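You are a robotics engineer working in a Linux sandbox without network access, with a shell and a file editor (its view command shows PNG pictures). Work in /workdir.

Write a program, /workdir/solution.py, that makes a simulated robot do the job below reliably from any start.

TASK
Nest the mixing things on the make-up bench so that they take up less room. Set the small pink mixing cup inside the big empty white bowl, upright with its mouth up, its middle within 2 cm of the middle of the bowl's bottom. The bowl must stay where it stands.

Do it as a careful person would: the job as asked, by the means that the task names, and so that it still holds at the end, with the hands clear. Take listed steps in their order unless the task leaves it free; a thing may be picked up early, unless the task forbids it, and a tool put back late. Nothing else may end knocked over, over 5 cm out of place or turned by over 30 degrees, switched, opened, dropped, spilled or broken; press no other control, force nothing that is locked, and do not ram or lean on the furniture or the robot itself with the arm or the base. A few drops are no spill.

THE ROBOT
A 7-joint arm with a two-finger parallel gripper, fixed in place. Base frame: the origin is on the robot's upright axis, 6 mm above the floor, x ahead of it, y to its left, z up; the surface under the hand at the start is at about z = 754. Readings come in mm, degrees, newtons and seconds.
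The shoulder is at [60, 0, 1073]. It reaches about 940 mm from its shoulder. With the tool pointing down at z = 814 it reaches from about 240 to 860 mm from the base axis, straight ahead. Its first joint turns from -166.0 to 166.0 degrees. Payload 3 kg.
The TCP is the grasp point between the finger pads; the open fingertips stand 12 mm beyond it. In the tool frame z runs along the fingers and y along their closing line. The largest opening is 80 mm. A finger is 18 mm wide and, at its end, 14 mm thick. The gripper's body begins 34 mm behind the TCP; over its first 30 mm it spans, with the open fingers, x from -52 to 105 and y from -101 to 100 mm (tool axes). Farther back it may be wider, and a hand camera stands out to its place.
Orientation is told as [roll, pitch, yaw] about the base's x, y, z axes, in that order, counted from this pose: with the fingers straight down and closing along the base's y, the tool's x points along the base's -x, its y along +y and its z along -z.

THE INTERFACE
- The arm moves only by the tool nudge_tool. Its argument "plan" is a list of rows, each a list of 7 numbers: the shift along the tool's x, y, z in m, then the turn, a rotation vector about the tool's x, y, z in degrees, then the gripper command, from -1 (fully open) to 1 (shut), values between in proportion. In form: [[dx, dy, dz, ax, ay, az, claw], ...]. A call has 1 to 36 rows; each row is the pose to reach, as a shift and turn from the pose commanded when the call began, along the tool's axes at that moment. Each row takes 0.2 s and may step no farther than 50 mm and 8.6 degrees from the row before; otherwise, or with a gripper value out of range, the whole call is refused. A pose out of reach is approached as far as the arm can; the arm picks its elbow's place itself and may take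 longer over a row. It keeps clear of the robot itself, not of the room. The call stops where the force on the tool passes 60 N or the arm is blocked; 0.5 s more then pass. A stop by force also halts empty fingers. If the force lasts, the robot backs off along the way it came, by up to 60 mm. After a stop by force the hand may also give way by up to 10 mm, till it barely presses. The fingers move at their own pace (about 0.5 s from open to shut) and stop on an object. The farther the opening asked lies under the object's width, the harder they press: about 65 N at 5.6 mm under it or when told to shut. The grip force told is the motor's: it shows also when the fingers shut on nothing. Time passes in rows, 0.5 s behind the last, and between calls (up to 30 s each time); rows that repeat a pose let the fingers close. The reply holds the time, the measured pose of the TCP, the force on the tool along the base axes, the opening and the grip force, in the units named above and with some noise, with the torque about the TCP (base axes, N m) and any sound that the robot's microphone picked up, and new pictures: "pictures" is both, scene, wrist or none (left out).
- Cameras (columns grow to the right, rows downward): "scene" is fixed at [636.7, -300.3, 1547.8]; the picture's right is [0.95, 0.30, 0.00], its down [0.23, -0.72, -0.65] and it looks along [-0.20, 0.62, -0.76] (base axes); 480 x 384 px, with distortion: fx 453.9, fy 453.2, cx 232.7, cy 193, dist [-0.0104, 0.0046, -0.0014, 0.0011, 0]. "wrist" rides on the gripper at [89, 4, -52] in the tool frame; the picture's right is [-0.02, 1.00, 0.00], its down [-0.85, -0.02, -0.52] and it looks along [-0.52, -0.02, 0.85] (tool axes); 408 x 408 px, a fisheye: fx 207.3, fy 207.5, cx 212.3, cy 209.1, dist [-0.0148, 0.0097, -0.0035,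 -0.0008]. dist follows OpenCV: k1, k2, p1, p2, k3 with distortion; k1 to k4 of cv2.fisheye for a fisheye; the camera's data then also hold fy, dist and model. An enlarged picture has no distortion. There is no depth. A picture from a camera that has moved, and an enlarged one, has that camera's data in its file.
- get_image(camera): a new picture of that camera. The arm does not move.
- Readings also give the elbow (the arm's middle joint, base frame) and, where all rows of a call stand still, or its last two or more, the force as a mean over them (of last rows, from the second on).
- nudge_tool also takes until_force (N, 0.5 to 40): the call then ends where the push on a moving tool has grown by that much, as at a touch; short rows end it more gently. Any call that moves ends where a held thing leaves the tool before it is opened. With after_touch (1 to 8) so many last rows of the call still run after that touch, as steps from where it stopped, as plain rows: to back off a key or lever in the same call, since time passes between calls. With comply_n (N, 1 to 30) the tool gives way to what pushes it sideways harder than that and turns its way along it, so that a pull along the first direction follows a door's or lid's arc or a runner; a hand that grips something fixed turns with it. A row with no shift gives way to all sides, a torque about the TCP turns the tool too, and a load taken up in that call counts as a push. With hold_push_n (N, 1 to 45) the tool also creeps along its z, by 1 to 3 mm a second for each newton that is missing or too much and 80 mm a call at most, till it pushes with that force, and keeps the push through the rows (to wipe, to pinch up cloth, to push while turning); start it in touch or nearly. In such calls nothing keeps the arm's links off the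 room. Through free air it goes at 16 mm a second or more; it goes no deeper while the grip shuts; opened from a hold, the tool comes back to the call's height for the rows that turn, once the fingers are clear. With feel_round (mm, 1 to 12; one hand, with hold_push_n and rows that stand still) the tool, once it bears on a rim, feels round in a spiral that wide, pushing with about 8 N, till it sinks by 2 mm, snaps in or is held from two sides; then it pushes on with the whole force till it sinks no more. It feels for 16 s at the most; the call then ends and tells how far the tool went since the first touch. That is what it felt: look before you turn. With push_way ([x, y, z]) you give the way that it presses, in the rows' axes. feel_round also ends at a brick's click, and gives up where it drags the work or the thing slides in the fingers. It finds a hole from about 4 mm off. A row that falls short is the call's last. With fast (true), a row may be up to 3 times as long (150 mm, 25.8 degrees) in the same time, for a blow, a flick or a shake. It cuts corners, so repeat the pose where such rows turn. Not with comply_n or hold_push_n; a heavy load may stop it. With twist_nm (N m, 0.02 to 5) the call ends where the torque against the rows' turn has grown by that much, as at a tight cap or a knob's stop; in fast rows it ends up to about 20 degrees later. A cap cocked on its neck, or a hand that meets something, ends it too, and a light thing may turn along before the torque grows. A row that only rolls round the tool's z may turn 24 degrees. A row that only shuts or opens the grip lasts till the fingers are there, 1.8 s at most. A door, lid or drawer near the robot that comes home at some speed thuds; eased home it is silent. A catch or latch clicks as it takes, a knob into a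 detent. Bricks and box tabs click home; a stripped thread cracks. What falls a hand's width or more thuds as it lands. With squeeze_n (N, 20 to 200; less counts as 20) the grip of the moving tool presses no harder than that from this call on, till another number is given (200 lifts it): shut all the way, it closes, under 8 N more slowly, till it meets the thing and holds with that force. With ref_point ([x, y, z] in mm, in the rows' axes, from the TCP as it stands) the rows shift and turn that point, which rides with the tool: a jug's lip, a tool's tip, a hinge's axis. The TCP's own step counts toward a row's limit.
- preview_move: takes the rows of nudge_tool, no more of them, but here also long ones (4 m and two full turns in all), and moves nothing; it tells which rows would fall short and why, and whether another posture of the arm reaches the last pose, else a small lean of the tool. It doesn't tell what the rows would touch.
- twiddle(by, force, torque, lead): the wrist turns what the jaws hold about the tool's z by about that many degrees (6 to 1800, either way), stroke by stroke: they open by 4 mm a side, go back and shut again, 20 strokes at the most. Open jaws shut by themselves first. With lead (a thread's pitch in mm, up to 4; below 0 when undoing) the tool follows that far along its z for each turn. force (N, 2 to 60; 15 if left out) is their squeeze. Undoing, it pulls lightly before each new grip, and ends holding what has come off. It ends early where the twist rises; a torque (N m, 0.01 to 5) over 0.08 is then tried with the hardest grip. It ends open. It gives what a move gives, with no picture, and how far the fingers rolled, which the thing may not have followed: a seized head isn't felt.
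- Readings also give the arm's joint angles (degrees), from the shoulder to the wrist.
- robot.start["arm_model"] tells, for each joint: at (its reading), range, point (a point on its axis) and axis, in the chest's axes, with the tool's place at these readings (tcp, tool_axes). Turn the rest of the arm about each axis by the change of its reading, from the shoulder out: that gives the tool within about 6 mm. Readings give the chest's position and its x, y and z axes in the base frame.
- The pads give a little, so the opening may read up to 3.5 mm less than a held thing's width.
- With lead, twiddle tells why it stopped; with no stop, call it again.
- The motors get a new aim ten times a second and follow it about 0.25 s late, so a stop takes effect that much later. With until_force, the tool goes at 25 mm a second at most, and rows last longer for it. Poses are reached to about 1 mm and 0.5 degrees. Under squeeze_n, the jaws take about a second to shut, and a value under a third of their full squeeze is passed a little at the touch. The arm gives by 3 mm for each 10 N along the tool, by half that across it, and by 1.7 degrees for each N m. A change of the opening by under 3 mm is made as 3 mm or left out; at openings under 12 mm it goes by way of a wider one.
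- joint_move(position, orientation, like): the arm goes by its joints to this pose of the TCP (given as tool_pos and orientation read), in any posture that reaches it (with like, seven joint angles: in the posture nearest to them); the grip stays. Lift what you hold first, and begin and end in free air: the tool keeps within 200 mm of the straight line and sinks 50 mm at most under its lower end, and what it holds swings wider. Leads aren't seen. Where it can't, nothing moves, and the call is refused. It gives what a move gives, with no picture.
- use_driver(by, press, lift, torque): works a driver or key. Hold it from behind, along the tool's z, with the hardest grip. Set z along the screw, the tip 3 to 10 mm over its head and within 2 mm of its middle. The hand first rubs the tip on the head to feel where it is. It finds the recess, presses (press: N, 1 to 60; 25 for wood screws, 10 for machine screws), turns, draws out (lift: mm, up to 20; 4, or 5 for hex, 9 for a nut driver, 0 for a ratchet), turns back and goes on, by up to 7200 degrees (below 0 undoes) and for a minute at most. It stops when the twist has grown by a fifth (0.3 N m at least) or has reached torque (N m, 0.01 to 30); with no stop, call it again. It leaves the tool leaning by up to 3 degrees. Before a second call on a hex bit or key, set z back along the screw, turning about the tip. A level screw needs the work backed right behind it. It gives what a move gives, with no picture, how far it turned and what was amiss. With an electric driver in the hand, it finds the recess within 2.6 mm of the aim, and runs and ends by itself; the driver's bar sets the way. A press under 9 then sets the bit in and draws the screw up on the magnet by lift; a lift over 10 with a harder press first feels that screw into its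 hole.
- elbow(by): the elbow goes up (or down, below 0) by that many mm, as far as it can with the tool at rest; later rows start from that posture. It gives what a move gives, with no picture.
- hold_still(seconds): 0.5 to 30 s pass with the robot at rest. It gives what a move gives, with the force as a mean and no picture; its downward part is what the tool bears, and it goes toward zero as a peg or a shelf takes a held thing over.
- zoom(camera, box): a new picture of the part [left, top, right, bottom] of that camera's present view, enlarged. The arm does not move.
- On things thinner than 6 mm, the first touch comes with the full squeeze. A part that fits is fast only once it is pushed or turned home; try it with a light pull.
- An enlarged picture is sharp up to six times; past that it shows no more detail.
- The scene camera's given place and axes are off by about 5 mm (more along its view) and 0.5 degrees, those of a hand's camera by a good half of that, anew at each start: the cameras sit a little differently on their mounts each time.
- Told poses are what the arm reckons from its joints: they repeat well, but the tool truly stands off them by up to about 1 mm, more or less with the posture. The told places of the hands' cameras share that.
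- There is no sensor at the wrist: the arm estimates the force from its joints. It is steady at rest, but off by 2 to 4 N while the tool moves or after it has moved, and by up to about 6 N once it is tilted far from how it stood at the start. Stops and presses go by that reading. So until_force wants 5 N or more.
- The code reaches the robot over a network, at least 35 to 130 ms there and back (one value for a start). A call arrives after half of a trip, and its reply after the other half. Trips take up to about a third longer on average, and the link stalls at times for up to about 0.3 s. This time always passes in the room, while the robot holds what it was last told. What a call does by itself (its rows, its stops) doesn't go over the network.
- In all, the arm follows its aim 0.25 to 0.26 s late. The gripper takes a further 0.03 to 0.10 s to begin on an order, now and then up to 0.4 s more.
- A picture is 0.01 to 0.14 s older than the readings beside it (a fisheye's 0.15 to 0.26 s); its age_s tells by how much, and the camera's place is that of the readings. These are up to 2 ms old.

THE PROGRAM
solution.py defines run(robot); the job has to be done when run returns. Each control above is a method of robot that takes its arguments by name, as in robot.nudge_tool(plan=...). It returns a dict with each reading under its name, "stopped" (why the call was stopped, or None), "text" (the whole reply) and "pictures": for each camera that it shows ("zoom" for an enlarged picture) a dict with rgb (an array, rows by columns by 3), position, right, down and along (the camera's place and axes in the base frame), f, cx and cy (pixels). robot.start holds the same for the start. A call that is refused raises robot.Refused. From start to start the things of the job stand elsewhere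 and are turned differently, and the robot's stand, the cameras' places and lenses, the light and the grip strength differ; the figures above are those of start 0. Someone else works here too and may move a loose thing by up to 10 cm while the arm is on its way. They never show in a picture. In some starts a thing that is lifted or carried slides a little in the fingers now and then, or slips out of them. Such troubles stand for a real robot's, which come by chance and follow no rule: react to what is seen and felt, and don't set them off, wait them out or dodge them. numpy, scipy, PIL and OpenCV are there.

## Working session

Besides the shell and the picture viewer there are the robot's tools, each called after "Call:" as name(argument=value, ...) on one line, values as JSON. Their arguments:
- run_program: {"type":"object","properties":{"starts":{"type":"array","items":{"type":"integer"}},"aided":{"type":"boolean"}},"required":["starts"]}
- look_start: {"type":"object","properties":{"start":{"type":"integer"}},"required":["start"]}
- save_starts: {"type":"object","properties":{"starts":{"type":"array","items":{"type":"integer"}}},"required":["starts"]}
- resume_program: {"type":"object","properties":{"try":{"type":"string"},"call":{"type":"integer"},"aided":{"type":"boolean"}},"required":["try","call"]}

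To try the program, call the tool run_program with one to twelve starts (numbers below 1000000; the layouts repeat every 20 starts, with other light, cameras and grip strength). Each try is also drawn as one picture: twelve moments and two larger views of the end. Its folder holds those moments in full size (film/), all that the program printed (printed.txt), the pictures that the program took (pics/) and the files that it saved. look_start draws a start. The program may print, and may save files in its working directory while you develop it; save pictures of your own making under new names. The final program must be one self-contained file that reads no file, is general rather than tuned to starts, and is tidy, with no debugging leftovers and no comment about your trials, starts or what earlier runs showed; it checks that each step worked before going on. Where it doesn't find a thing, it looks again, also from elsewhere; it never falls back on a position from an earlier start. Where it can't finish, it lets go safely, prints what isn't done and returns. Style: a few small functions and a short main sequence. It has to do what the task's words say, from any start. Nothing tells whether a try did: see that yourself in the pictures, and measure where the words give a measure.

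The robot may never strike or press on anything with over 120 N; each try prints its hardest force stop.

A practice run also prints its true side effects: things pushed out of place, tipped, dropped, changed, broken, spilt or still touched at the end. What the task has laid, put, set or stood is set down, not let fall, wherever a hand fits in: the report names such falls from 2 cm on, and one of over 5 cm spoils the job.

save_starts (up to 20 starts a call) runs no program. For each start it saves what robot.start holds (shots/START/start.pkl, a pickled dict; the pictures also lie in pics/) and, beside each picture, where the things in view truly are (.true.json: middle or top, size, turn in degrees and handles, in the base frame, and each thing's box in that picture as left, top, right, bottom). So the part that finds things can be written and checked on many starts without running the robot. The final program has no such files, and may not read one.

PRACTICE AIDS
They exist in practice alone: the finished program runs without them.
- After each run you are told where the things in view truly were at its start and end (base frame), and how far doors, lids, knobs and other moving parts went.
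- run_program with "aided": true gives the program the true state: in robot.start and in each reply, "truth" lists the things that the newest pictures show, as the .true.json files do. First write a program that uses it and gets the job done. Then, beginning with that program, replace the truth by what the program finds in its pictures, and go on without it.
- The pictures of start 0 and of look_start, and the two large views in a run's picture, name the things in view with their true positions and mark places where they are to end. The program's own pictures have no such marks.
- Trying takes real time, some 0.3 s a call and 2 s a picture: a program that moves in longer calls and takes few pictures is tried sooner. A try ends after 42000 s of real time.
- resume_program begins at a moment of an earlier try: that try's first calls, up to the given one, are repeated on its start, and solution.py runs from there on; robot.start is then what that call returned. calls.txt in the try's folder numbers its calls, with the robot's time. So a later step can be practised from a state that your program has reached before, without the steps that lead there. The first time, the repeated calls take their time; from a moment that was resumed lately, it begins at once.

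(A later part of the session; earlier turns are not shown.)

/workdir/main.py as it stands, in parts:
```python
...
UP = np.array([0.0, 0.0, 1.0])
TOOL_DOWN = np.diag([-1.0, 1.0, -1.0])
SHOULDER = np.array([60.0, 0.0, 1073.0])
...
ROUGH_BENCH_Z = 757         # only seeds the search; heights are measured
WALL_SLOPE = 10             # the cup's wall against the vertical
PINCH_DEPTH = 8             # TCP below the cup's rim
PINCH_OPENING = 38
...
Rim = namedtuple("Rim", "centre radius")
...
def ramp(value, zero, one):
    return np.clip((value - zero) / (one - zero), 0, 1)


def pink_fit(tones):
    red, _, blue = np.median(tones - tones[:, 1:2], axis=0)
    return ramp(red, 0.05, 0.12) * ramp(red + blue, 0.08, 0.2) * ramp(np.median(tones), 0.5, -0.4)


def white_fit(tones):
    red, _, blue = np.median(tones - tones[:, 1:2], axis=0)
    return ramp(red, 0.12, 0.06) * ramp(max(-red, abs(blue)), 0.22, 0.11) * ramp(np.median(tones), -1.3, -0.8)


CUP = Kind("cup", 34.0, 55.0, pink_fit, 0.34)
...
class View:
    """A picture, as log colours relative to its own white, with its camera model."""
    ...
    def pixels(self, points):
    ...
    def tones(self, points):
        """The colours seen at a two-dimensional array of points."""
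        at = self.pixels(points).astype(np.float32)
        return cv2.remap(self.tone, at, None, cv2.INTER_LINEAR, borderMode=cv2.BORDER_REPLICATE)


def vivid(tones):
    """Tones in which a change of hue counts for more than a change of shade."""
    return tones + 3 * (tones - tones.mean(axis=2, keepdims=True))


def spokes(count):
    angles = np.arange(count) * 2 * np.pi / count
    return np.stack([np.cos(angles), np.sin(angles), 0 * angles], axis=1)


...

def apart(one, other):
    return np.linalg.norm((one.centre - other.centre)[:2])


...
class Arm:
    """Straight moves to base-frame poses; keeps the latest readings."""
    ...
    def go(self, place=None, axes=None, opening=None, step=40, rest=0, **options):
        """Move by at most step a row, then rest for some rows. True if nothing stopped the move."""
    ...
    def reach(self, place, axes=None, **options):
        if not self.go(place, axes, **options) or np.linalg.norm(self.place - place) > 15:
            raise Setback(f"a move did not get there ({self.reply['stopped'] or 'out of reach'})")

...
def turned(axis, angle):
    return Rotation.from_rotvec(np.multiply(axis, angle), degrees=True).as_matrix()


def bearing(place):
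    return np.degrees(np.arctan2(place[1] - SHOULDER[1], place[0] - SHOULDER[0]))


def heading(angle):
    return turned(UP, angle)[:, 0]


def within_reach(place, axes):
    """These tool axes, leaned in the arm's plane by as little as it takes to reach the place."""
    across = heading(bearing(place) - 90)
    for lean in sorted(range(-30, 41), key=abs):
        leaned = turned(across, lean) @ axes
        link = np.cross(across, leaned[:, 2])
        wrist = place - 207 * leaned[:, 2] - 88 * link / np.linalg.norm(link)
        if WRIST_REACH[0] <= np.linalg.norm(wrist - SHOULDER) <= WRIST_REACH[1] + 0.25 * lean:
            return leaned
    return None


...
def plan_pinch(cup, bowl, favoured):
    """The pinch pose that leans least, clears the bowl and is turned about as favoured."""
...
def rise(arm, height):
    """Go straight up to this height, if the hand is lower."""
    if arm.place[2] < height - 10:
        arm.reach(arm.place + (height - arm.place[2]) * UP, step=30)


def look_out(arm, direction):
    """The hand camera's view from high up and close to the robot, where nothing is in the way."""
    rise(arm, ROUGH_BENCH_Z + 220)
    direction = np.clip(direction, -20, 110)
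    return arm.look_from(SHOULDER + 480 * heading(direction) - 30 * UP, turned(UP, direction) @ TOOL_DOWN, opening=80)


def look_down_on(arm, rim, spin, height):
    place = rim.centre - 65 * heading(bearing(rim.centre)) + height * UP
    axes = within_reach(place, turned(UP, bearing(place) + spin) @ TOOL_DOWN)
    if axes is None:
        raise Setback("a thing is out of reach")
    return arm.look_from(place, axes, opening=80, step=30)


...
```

Call:
run_program(starts=[30,31,32,33,35,38,54,56], aided=true)

```text
start 30: the program ran to its end; ended at 154 s after 73 calls; force stops 0; side effects: mask cup tipped; mask cup was dropped, not set down; picture: runs/011_start30/film.png
truly, at the start (base frame, mm): mask mixing cup middle [593.0, 434.0, 789.0], turned -69.0 degrees; rinse bowl top [187.0, 381.0, 766.0], turned -162.0 degrees; rinsing bowl middle [187.0, 381.0, 797.0], turned -162.0 degrees
truly, at the end (base frame, mm): mask mixing cup middle [349.0, 376.0, 793.0], turned -127.0 degrees; rinse bowl top [176.0, 380.0, 766.0], turned -162.0 degrees
truly, parts that move: palette lid turns from 0 (shut) to 115 (open) degrees: -0 at the start, -0 to -0 on the way, -0 at the end; middle bench drawer slides from 0 (shut) to 280 (open) mm: 54.5 at the start, 54.5 to 54.5 on the way, 54.5 at the end; face brush head turns from 0 (shut) to 360 (open) degrees: 0 at the start, 0 to 0 on the way, 0 at the end; mask pump slides from 0 (shut) to 11 (open) mm: -0 at the start, -0 to -0 on the way, -0 at the end; jewellery bath button slides from 0 (shut) to 2 (open) mm: -0 at the start, -0 to -0 on the way, -0 at the end; right bench drawer slides from 0 (shut) to 280 (open) mm: 0 at the start, 0 to 0 on the way, 0 at the end; face brush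 button slides from 0 (shut) to 2 (open) mm: -0 at the start, -0 to -0 on the way, -0 at the end
2/14 t0 db346 z0 | 15/14 t0 db3 z5 | 9/14 t0 db134 z0 | 2/14 t0 db328 z0 | 5/14 t0 db237 z0 | 10/14 t0 db137 z0 | 14/14 t0 db16 z5 | 10/14 t81 db173 z-22

start 31: the program ran to its end; ended at 102 s after 49 calls; force stops 0; side effects: mask cup tipped; mask cup was dropped, not set down; picture: runs/011_start31/film.png
truly, at the start (base frame, mm): mask mixing cup middle [607.0, 425.0, 796.0], turned 171.0 degrees; rinse bowl top [363.0, 356.0, 773.0], turned -147.0 degrees
truly, at the end (base frame, mm): mask mixing cup middle [589.0, 478.0, 800.0], turned 13.0 degrees; rinse bowl top [356.0, 354.0, 773.0], turned -148.0 degrees
truly, parts that move: palette lid turns from 0 (shut) to 115 (open) degrees: -0 at the start, -0 to -0 on the way, -0 at the end; face brush head turns from 0 (shut) to 360 (open) degrees: 0 at the start, 0 to 0 on the way, 0 at the end; jewellery bath lid turns from 0 (shut) to 100 (open) degrees: -0 at the start, -0 to -0 on the way, -0 at the end; mask pump slides from 0 (shut) to 11 (open) mm: -0 at the start, -0 to -0 on the way, -0 at the end; jewellery bath button slides from 0 (shut) to 2 (open) mm: -0 at the start, -0 to -0 on the way, -0 at the end; face brush button slides from 0 (shut) to 2 (open) mm: -0 at the start, -0 to -0 on the way, -0 at the end
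5/9 t0 db123 z0 | 3/9 t0 db163 z0 | 4/9 t0 db144 z0 | 4/9 t0 db136 z0 | 0/9 t79 db264 z-20

start 32: the program ran to its end; ended at 84 s after 41 calls; force stops 0; side effects: mask cup tipped; mask cup was dropped, not set down; picture: runs/011_start32/film.png
truly, at the start (base frame, mm): mask mixing cup middle [753.0, 474.0, 786.0], turned 112.0 degrees; rinse bowl top [451.0, 499.0, 763.0], turned 31.0 degrees; rinsing bowl middle [451.0, 499.0, 793.0], turned 31.0 degrees
truly, at the end (base frame, mm): mask mixing cup middle [428.0, 496.0, 794.0], turned 84.0 degrees
truly, parts that move: face brush head turns from 0 (shut) to 360 (open) degrees: 0 at the start, 0 to 0 on the way, 0 at the end; mask pump slides from 0 (shut) to 11 (open) mm: -0 at the start, -0 to -0 on the way, -0 at the end; soap pump slides from 0 (shut) to 11 (open) mm: -0 at the start, -0 to -0 on the way, -0 at the end; jewellery bath lid turns from 0 (shut) to 100 (open) degrees: -0 at the start, -0 to -0 on the way, -0 at the end; face brush button slides from 0 (shut) to 2 (open) mm: -0 at the start, -0 to -0 on the way, -0 at the end; palette lid turns from 0 (shut) to 115 (open) degrees: -0 at the start, -0 to -0 on the way, -0 at the end; jewellery bath button slides from 0 (shut) to 2 (open) mm: -0 at the start, -0 to -0 on the way, -0 at the end
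1/10 t0 db242 z0 | 3/10 t0 db197 z0 | 4/10 t0 db170 z0 | 8/10 t81 db16 z-15

start 33: the program ran to its end; ended at 59 s after 25 calls; force stops 0; side effects: mask cup tipped; mask cup was dropped, not set down; picture: runs/011_start33/film.png
truly, at the start (base frame, mm): mask mixing cup middle [636.0, 586.0, 793.0], turned -172.0 degrees; rinse bowl top [371.0, 461.0, 771.0], turned -139.0 degrees; rinsing bowl middle [371.0, 461.0, 801.0], turned -139.0 degrees
truly, at the end (base frame, mm): mask mixing cup middle [351.0, 451.0, 802.0], turned 124.0 degrees
truly, parts that move: middle bench drawer slides from 0 (shut) to 280 (open) mm: 51.5 at the start, 51.5 to 51.5 on the way, 51.5 at the end; palette lid turns from 0 (shut) to 115 (open) degrees: -0 at the start, -0 to -0 on the way, -0 at the end; mask pump slides from 0 (shut) to 11 (open) mm: -0 at the start, -0 to -0 on the way, -0 at the end; face brush head turns from 0 (shut) to 360 (open) degrees: 0 at the start, 0 to 0 on the way, 0 at the end; glass cleaner trigger turns from 0 (shut) to 22 (open) degrees: -0 at the start, -0 to -0 on the way, -0 at the end; soap pump slides from 0 (shut) to 11 (open) mm: -0 at the start, -0 to -0 on the way, -0 at the end; jewellery bath button slides from 0 (shut) to 2 (open) mm: -0 at the start, -0 to -0 on the way, -0 at the end; jewellery bath lid turns from 0 (shut) to 100 (open) degrees: -0 at the start, -0 to -0 on the way, -0 at the end
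12/10 t0 db25 z5 | 6/10 t81 db16 z-14

start 35: the program ran to its end; ended at 31 s after 15 calls; force stops 0; side effects: none; picture: runs/011_start35/film.png
truly, at the start (base frame, mm): mask mixing cup middle [786.0, 358.0, 790.0], turned 62.0 degrees; rinse bowl top [273.0, 388.0, 767.0], turned -51.0 degrees; rinsing bowl middle [273.0, 388.0, 797.0], turned -51.0 degrees
truly, at the end (base frame, mm): mask mixing cup middle [667.0, 360.0, 790.0], turned 93.0 degrees; rinse bowl top [273.0, 388.0, 767.0], turned -51.0 degrees
truly, parts that move: palette lid turns from 0 (shut) to 115 (open) degrees: -0 at the start, -0 to -0 on the way, -0 at the end; face brush head turns from 0 (shut) to 360 (open) degrees: 0 at the start, 0 to 0 on the way, 0 at the end
a move did not get there (stopped in row 7: the held thing left the tool; the commanded pose is now the measured one)
3/17 t0 db406 z0

start 38: the program ran to its end; ended at 177 s after 81 calls; force stops 0; side effects: mask cup was dropped, not set down; picture: runs/011_start38/film.png
truly, at the start (base frame, mm): mask mixing cup middle [693.0, 474.0, 782.0], turned 138.0 degrees; rinse bowl top [233.0, 436.0, 759.0], turned 142.0 degrees; rinsing bowl middle [233.0, 436.0, 789.0], turned 142.0 degrees
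truly, at the end (base frame, mm): mask mixing cup middle [353.0, 436.0, 782.0], turned 135.0 degrees; rinse bowl top [229.0, 430.0, 759.0], turned 143.0 degrees
truly, parts that move: palette lid turns from 0 (shut) to 115 (open) degrees: -0 at the start, -0 to -0 on the way, -0 at the end; middle bench drawer slides from 0 (shut) to 280 (open) mm: 37.8 at the start, 37.8 to 37.8 on the way, 37.8 at the end; face brush head turns from 0 (shut) to 360 (open) degrees: 0 at the start, 0 to 0 on the way, 0 at the end; soap pump slides from 0 (shut) to 11 (open) mm: -0 at the start, -0 to -0 on the way, -0 at the end; mask pump slides from 0 (shut) to 11 (open) mm: -0 at the start, -0 to -0 on the way, -0 at the end; jewellery bath button slides from 0 (shut) to 2 (open) mm: -0 at the start, -0 to -0 on the way, -0 at the end; face brush button slides from 0 (shut) to 2 (open) mm: -0 at the start, -0 to -0 on the way, -0 at the end; left bench drawer slides from 0 (shut) to 280 (open) mm: 31.8 at the start, 31.8 to 31.8 on the way, 31.8 at the end
8/15 t0 db208 z0 | 14/15 t0 db18 z5 | 9/15 t0 db174 z0 | 16/15 t0 db2 z5 | 0/15 t0 db454 z0 | 14/15 t0 db22 z5 | 1/16 t0 db418 z0 | 10/16 t0 db170 z0 | 3/16 t0 db352 z0 | 12/16 t0 db124 z0

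start 54: the program ran to its end; ended at 158 s after 82 calls; force stops 0; side effects: mask cup was dropped, not set down; picture: runs/011_start54/film.png
truly, at the start (base frame, mm): mask mixing cup middle [665.0, 425.0, 789.0], turned -136.0 degrees; rinse bowl top [344.0, 388.0, 767.0], turned -180.0 degrees
truly, at the end (base frame, mm): mask mixing cup middle [342.0, 384.0, 794.0], turned -125.0 degrees; rinse bowl top [342.0, 383.0, 767.0], turned -180.0 degrees
truly, parts that move: palette lid turns from 0 (shut) to 115 (open) degrees: -0 at the start, -0 to -0 on the way, -0 at the end; face brush head turns from 0 (shut) to 360 (open) degrees: 0 at the start, 0 to 0 on the way, 0 at the end; mask pump slides from 0 (shut) to 11 (open) mm: -0 at the start, -0 to -0 on the way, -0 at the end; jewellery bath lid turns from 0 (shut) to 100 (open) degrees: -0 at the start, -0 to -0 on the way, -0 at the end; soap pump slides from 0 (shut) to 11 (open) mm: -0 at the start, -0 to -0 on the way, -0 at the end; face brush button slides from 0 (shut) to 2 (open) mm: -0 at the start, -0 to -0 on the way, -0 at the end; jewellery bath button slides from 0 (shut) to 2 (open) mm: -0 at the start, -0 to -0 on the way, -0 at the end
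0/11 t0 db346 z0 | 13/11 t0 db2 z5 | 3/11 t0 db218 z0 | 12/11 t0 db13 z5 | 5/11 t0 db166 z0 | 4/11 t0 db191 z0 | 5/11 t0 db174 z0 | 2/11 t0 db254 z0 | 1/11 t0 db282 z0 | 13/11 t0 db1 z5

start 56: the program ran to its end; ended at 24 s after 10 calls; force stops 0; side effects: none; picture: runs/011_start56/film.png
truly, at the start (base frame, mm): mask mixing cup middle [520.0, 365.0, 795.0], turned -57.0 degrees; rinse bowl top [215.0, 443.0, 772.0], turned -132.0 degrees
truly, at the end (base frame, mm): mask mixing cup middle [570.0, 391.0, 795.0], turned -57.0 degrees; rinse bowl top [215.0, 443.0, 772.0], turned -132.0 degrees
truly, parts that move: palette lid turns from 0 (shut) to 115 (open) degrees: -0 at the start, -0 to -0 on the way, -0 at the end; face brush head turns from 0 (shut) to 360 (open) degrees: 0 at the start, 0 to 0 on the way, 0 at the end
11/10 lost
```

```bash
cd /workdir && cat > showdrop.py <<'E'
import pickle,sys,numpy as np,cv2
rows=[]
for run in sys.argv[1:]:
    st,shots,T=pickle.load(open(f'runs/{run}/drop.pkl','rb')); print(run,T.get('mask mixing cup'),T['rinsing bowl'])
    rows.append(np.hstack([s['pictures']['wrist']['rgb'][:,:,::-1] for s in (shots[0],shots[1],shots[3],shots[5])]))
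cv2.imwrite('m.png',np.vstack(rows))
E
python3 showdrop.py 011_start30 011_start31 011_start32 011_start33
```

```text
011_start30 {'name': 'mask mixing cup', 'centre': [349.0, 376.0, 793.0], 'size': [72.0, 70.0, 55.0], 'yaw': -127.0, 'tilt': 81, 'foot_top_z': [739.0, 847.0]} {'name': 'rinsing bowl', 'centre': [176.0, 380.0, 797.0], 'size': [164.0, 160.0, 71.0], 'yaw': -162.0, 'tilt': 0, 'foot_top_z': [761.0, 832.0]}
011_start31 {'name': 'mask mixing cup', 'centre': [589.0, 478.0, 800.0], 'size': [72.0, 70.0, 55.0], 'yaw': 13.0, 'tilt': 79, 'foot_top_z': [748.0, 852.0]} {'name': 'rinsing bowl', 'centre': [356.0, 354.0, 804.0], 'size': [164.0, 160.0, 71.0], 'yaw': -148.0, 'tilt': 0, 'foot_top_z': [768.0, 839.0]}
011_start32 {'name': 'mask mixing cup', 'centre': [428.0, 496.0, 794.0], 'size': [72.0, 70.0, 55.0], 'yaw': 84.0, 'tilt': 81, 'foot_top_z': [743.0, 846.0]} {'name': 'rinsing bowl', 'centre': [444.0, 500.0, 793.0], 'size': [164.0, 160.0, 71.0], 'yaw': 30.0, 'tilt': 0, 'foot_top_z': [758.0, 829.0]}
011_start33 {'name': 'mask mixing cup', 'centre': [351.0, 451.0, 802.0], 'size': [72.0, 70.0, 55.0], 'yaw': 124.0, 'tilt': 81, 'foot_top_z': [752.0, 852.0]} {'name': 'rinsing bowl', 'centre': [366.0, 457.0, 801.0], 'size': [164.0, 160.0, 71.0], 'yaw': -139.0, 'tilt': 0, 'foot_top_z': [766.0, 836.0]}
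```

View /workdir/m.png

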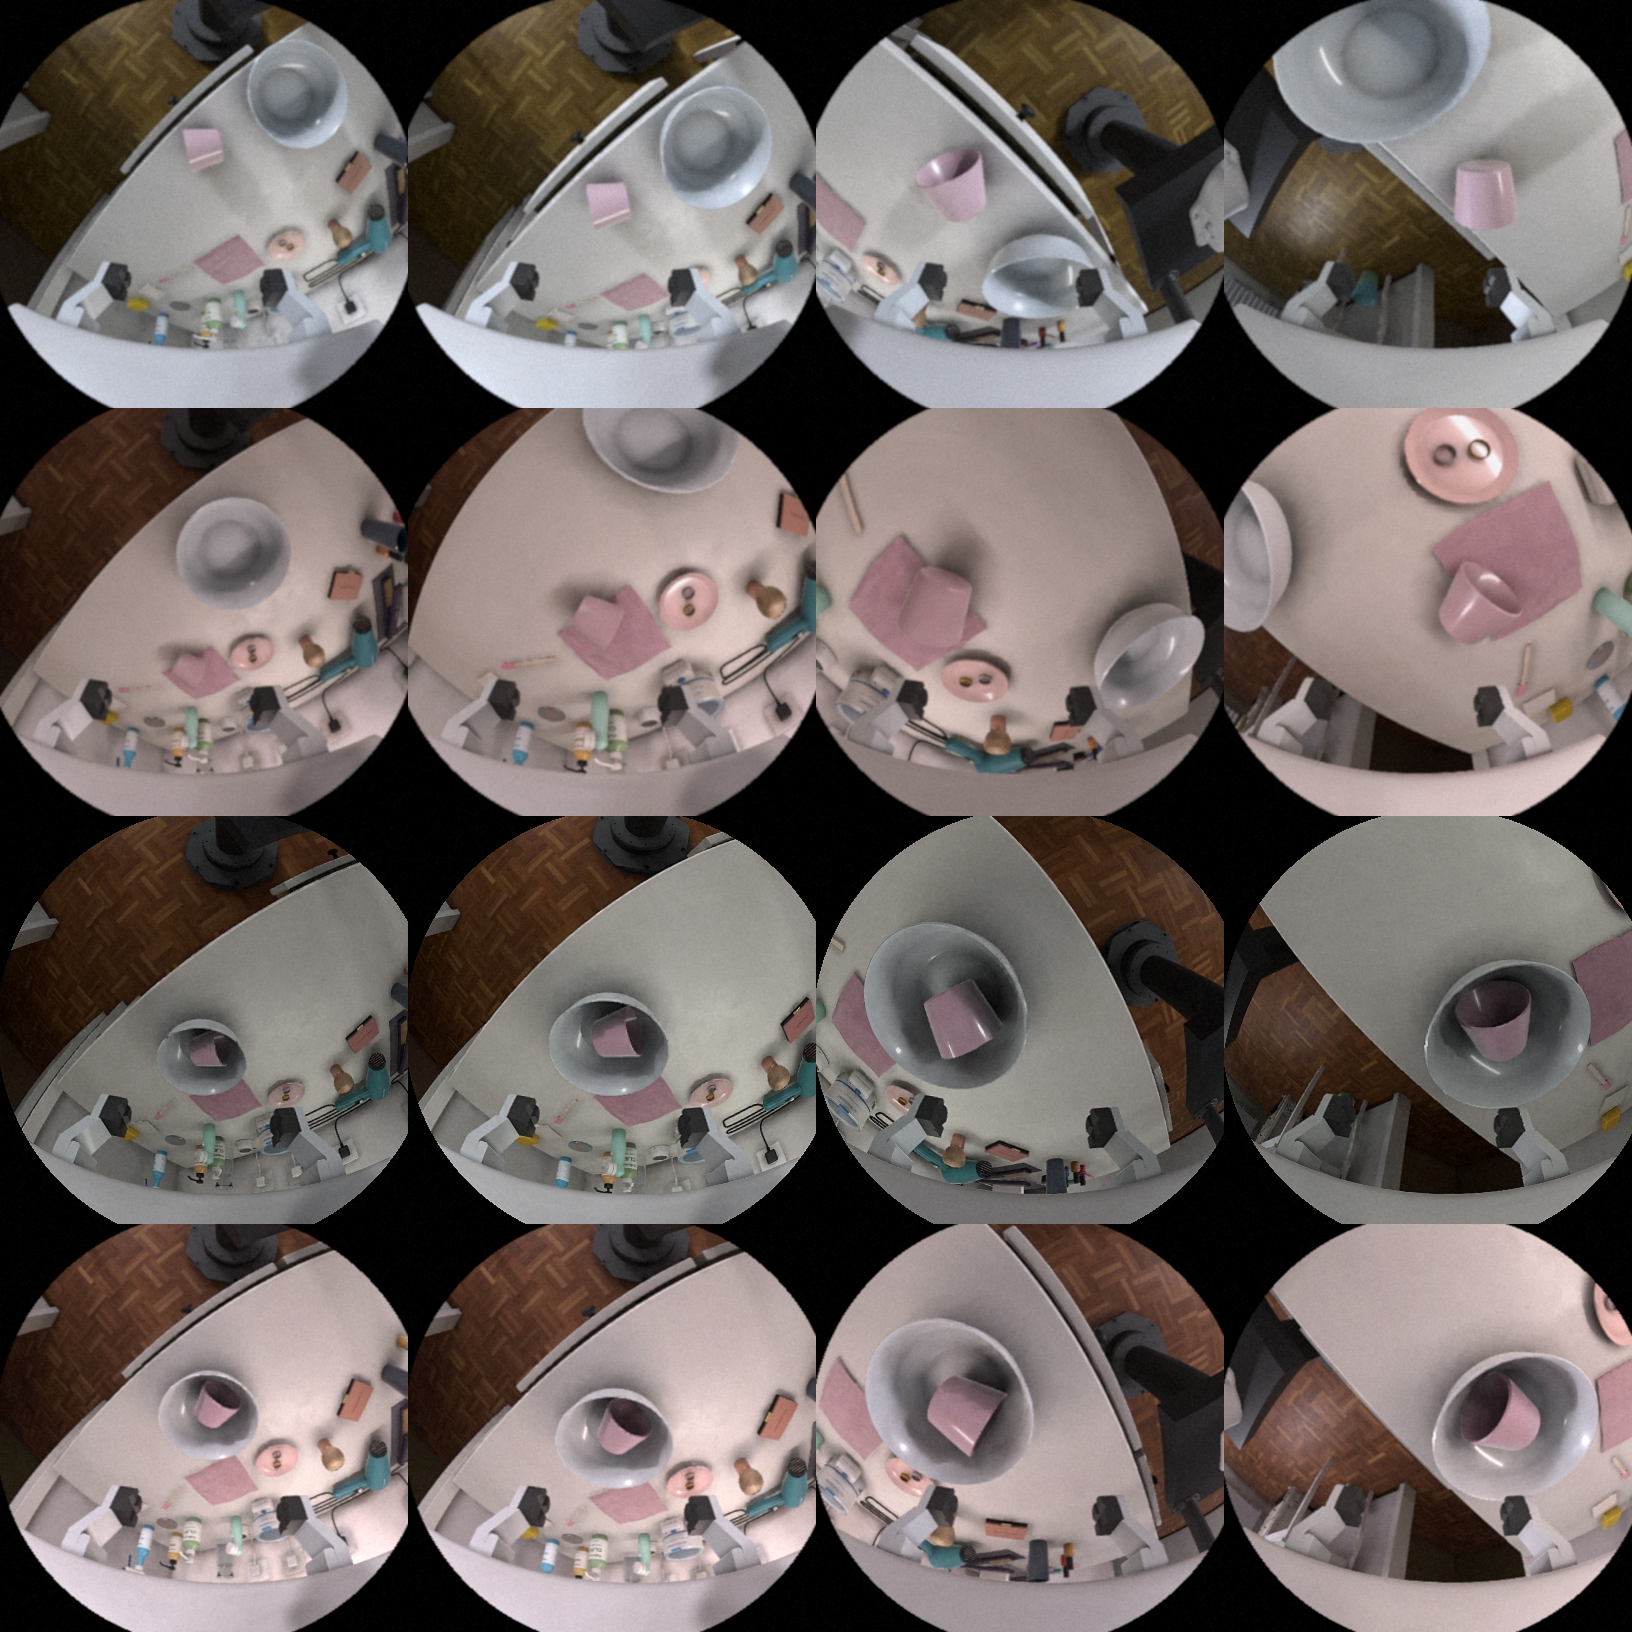

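```bash
cd /workdir && cp main.py main_v2.py && python3 - <<'E'
s=open('main.py').read()
s=s.replace('''def pink_fit(tones):
    red, _, blue = np.median(tones - tones[:, 1:2], axis=0)
    return ramp(red, 0.05, 0.12) * ramp(red + blue, 0.08, 0.2) * ramp(np.median(tones), 0.5, -0.4)


def white_fit(tones):
    red, _, blue = np.median(tones - tones[:, 1:2], axis=0)
    return ramp(red, 0.12, 0.06) * ramp(max(-red, abs(blue)), 0.22, 0.11) * ramp(np.median(tones), -1.3, -0.8)
''','''def unit(vectors):
    return vectors / (np.linalg.norm(vectors, axis=-1, keepdims=True) + 1e-9)


def pink_hue(tones):
    red, _, blue = np.moveaxis(tones - tones[..., 1:2], -1, 0)
    return ramp(red, 0.05, 0.12) * ramp(red + blue, 0.08, 0.2)


def pink_fit(tones):
    return pink_hue(np.median(tones - tones[:, 1:2], axis=0)) * ramp(np.median(tones), 0.5, -0.4)


def white_fit(tones):
    red, _, blue = np.median(tones - tones[:, 1:2], axis=0)
    return ramp(red, 0.12, 0.06) * ramp(max(-red, abs(blue)), 0.22, 0.11) * ramp(np.median(tones), -1.3, -0.8)
''')
s=s.replace('''def apart(one, other):''','''def outline_fit(view, centres, axes):
    """How well (0 to 1) a cup with each of these middles and axes fits a pink outline in the view."""
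    gaze = unit(centres - view.eye)
    side = unit(np.cross(axes, gaze))
    bulge = np.cross(axes, side) * np.sign(np.sum(axes * gaze, axis=1, keepdims=True))
    arc, wall = np.linspace(0.15, 0.85, 7) * np.pi, np.linspace(-0.42, 0.42, 7)
    along = CUP.height * np.concatenate([0 * arc + 0.5, 0 * arc - 0.5, wall, wall])
    around = np.concatenate([arc, -arc, 0 * wall, 0 * wall + np.pi])
    radius = CUP_WAIST + along * np.tan(np.radians(WALL_SLOPE))
    outline = np.stack([along, radius * np.cos(around), radius * np.sin(around)], 1) @ np.stack([axes, side, bulge], 1)
    inner, outer = (view.tones(centres[:, None] + scale * outline) for scale in (0.91, 1.09))
    contrast = np.linalg.norm(vivid(inner - outer), axis=2)
    return np.mean(pink_hue(inner) * contrast / (contrast + 0.3), axis=1)


def cup_pose(views, guess, span):
    """The middle and axis of a standing or lying cup that fit these views best, and how well."""
    def best(centres, axes, count):
        fits = np.mean([outline_fit(view, centres, axes) for view in views], axis=0)
        order = np.argsort(-fits)[:count]
        return centres[order], axes[order], fits[order]

    ticks = np.arange(-span, span, 5.0)
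    grid = np.stack(np.meshgrid(ticks, ticks, [0.0]), axis=-1)[:, :, 0] + guess
    places = np.vstack([guess, grid[pink_hue(views[0].tones(grid)) > 0.3]])
    ways = [UP, *unit(spokes(18) + np.tan(np.radians(WALL_SLOPE)) * UP)]
    centres, axes, fits = map(np.concatenate, zip(*(best(places, 0 * places + way, 3) for way in ways)))
    chance = np.random.default_rng(0)
    for spread in np.geomspace(4, 0.7, 10):
        shifts, turns = chance.normal(0, spread, (2, 40 * len(centres), 3))
        centres, axes, fits = best(centres.repeat(40, 0) + shifts, unit(axes.repeat(40, 0) + turns / 40), 40)
    return centres[0], axes[0], fits[0]


def apart(one, other):''')
s=s.replace('''PINCH_DEPTH = 8 ''','''CUP_WAIST = 30              # its radius at half height
PINCH_DEPTH = 8 ''')
s=s.replace('''        link = np.cross(across, leaned[:, 2])
        wrist = place - 207 * leaned[:, 2] - 88 * link / np.linalg.norm(link)
''','''        wrist = place - 207 * leaned[:, 2] - 88 * unit(np.cross(across, leaned[:, 2]))
''')
open('main.py','w').write(s)
E
cat > t7.py <<'E'
import pickle,sys,glob,time,numpy as np,cv2
from main import *
np.set_printoptions(precision=2,suppress=True)
def draw(pic,c,a):
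    v=View(pic); im=np.ascontiguousarray(pic['rgb'][:,:,::-1]); u=unit(np.cross(a,[0.3,0.2,0.9])); w=np.cross(a,u); p=v.pixels(c)
    im=cv2.warpAffine(im,np.array([[2,0,130-2*p[0]],[0,2,130-2*p[1]]]),(260,260))
    for t,r,col in((27.5,35,(0,255,0)),(-27.5,25,(255,0,0))):
        s=spokes(40)
        for q in (v.pixels(c+t*a+r*(s[:,:1]*u+s[:,1:2]*w))-p)*2+130: cv2.circle(im,tuple(int(x) for x in q),1,col,-1)
    return im
rows=[]
for f in sorted(glob.glob(f'runs/{sys.argv[1]}*/drop.pkl')):
    st,shots,T=pickle.load(open(f,'rb'))
    if not shots: continue
    P=[s['pictures']['wrist'] for s in shots]; V=[View(p) for p in P]; t=time.time()
    tc=np.array([x for x in shots[1]['truth'] if 'cup' in x['name']][0]['centre'])
    g=SHOULDER+560*heading(bearing(V[0].eye)); g[2]=ROUGH_BENCH_Z+30
    c0,a0,f0=cup_pose(V[:1],g,300); c,a,f1=cup_pose(V[1:4],np.array([*c0[:2],g[2]]),60)
    print(f,c0-tc,a0,round(f0,2),'|',c-tc,a,round(f1,2),round(time.time()-t,1))
    rows.append(np.hstack([draw(P[0],c0,a0)]+[draw(p,c,a) for p in P[1:]]))
cv2.imwrite('m.png',np.vstack(rows))
E
python3 t7.py 011
```

```text
runs/011_start30/drop.pkl [ 83.64 230.42   0.67] [0.97 0.16 0.2 ] 0.3 | [ 88.47 247.49  -5.78] [0.05 0.14 0.99] 0.21 0.5
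runs/011_start31/drop.pkl [ 0.86 -1.2   5.94] [0.9  0.31 0.31] 0.33 | [ 52.27  18.86 -21.14] [ 0.85 -0.27  0.46] 0.31 0.6
runs/011_start32/drop.pkl [  5.28 142.79  15.43] [ 0.95 -0.06  0.31] 0.47 | [ 28.12 166.89  -8.77] [-0.99  0.03  0.14] 0.33 0.6
runs/011_start33/drop.pkl [-1.2   1.62 -9.05] [-0.86 -0.51  0.09] 0.51 | [ 0.66  4.67 -8.09] [-0.85 -0.52  0.08] 0.49 0.5
```

View /workdir/m.png

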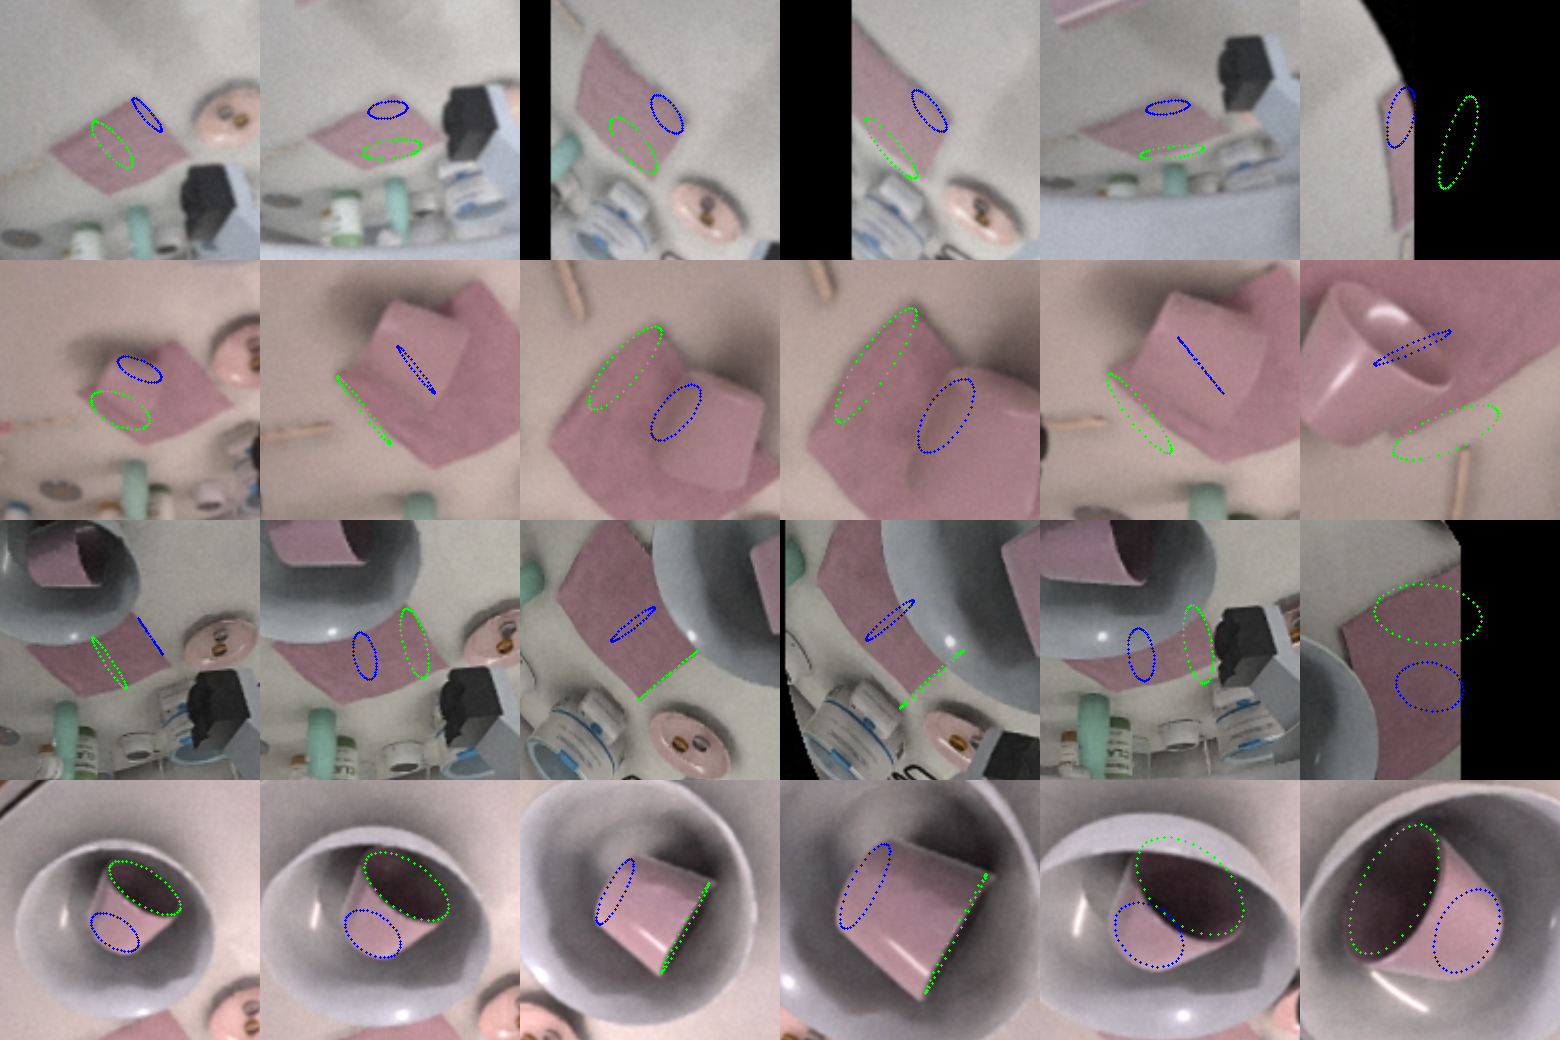

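```bash
cd /workdir && cat > tiptail.py <<'E'


# ---- development: tip the cup on purpose
import pickle as _pk
def _tr(r):
    return {t['name']:t for t in r.get('truth') or []}
def _tip(robot):
    arm=Arm(robot); T=_tr(robot.start); rng=np.random.default_rng(int(abs(robot.start['tool_pos'][0]*10)))
    def rim(t,r): return Rim(np.array([*t['centre'][:2],t['foot_top_z'][1]]),r)
    look_out(arm,bearing(T['rinse bowl']['top'])); T.update(_tr(arm.reply))
    inbowl=rng.random()<0.5
    for n in range(8):
        cup=rim(T['mask mixing cup'],34); bowl=rim(T['rinsing bowl'],80)
        if n==0: home=cup
        try:
            place,axes=plan_pinch(cup,bowl,0)
            rise(arm,940); arm.reach(place+120*UP,axes,opening=38); arm.reach(place-40*axes[:,2],axes); arm.reach(place,axes,step=10); arm.go(opening=0,rest=4,squeeze_n=60)
            arm.reach(np.array([*place[:2],bowl.centre[2]+90]),step=15)
            d=home.centre-bowl.centre; d[2]=0
            tgt=bowl.centre+(0 if inbowl else unit(d)*rng.uniform(150,max(160,np.linalg.norm(d))))
            if not inbowl: tgt=tgt+25*np.cross(UP,unit(d))
            a=bearing(tgt)+rng.uniform(-170,120); lean=rng.choice([-62,50]) if not inbowl else rng.choice([-62,55])
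            axes=turned(UP,a+90)@turned([1,0,0],lean)@TOOL_DOWN
            c=tgt.copy(); c[2]=bowl.centre[2]+(30 if inbowl else -10)
            p=c-axes@[0,-28,25]
            arm.reach(np.array([*p[:2],bowl.centre[2]+100]),axes,step=30); arm.go(p,axes,step=5,until_force=6)
        except Setback as e: print(e)
        arm.go(opening=50,rest=3); arm.go(arm.place-50*arm.axes[:,2]+20*UP); rise(arm,980)
        arm.go(None,turned(UP,bearing(arm.place)+45)@TOOL_DOWN)
        look_out(arm,bearing(arm.place)); T.update(_tr(arm.reply)); c=T['mask mixing cup']
        if c['tilt']>8 or c['centre'][2]<740: break
    print('tipped',n,inbowl,c['tilt'],c['centre'])
    return arm,T
def run(robot):
    arm,T=_tip(robot); shots=[arm.reply]; c=T['mask mixing cup']
    for spin,h in ((0,170),(90,170),(90,100),(0,100),(-90,100)):
        look_down_on(arm,Rim(np.array([*c['centre'][:2],ROUGH_BENCH_Z+55]),34),spin,h); shots.append(arm.reply)
    _pk.dump((robot.start,shots,T),open('drop.pkl','wb'))
    rise(arm,1050); arm.go(np.array([420.,-150,1080]),turned(UP,-20)@TOOL_DOWN)
E
cat main.py tiptail.py > solution.py
```

```text
(no output)
```

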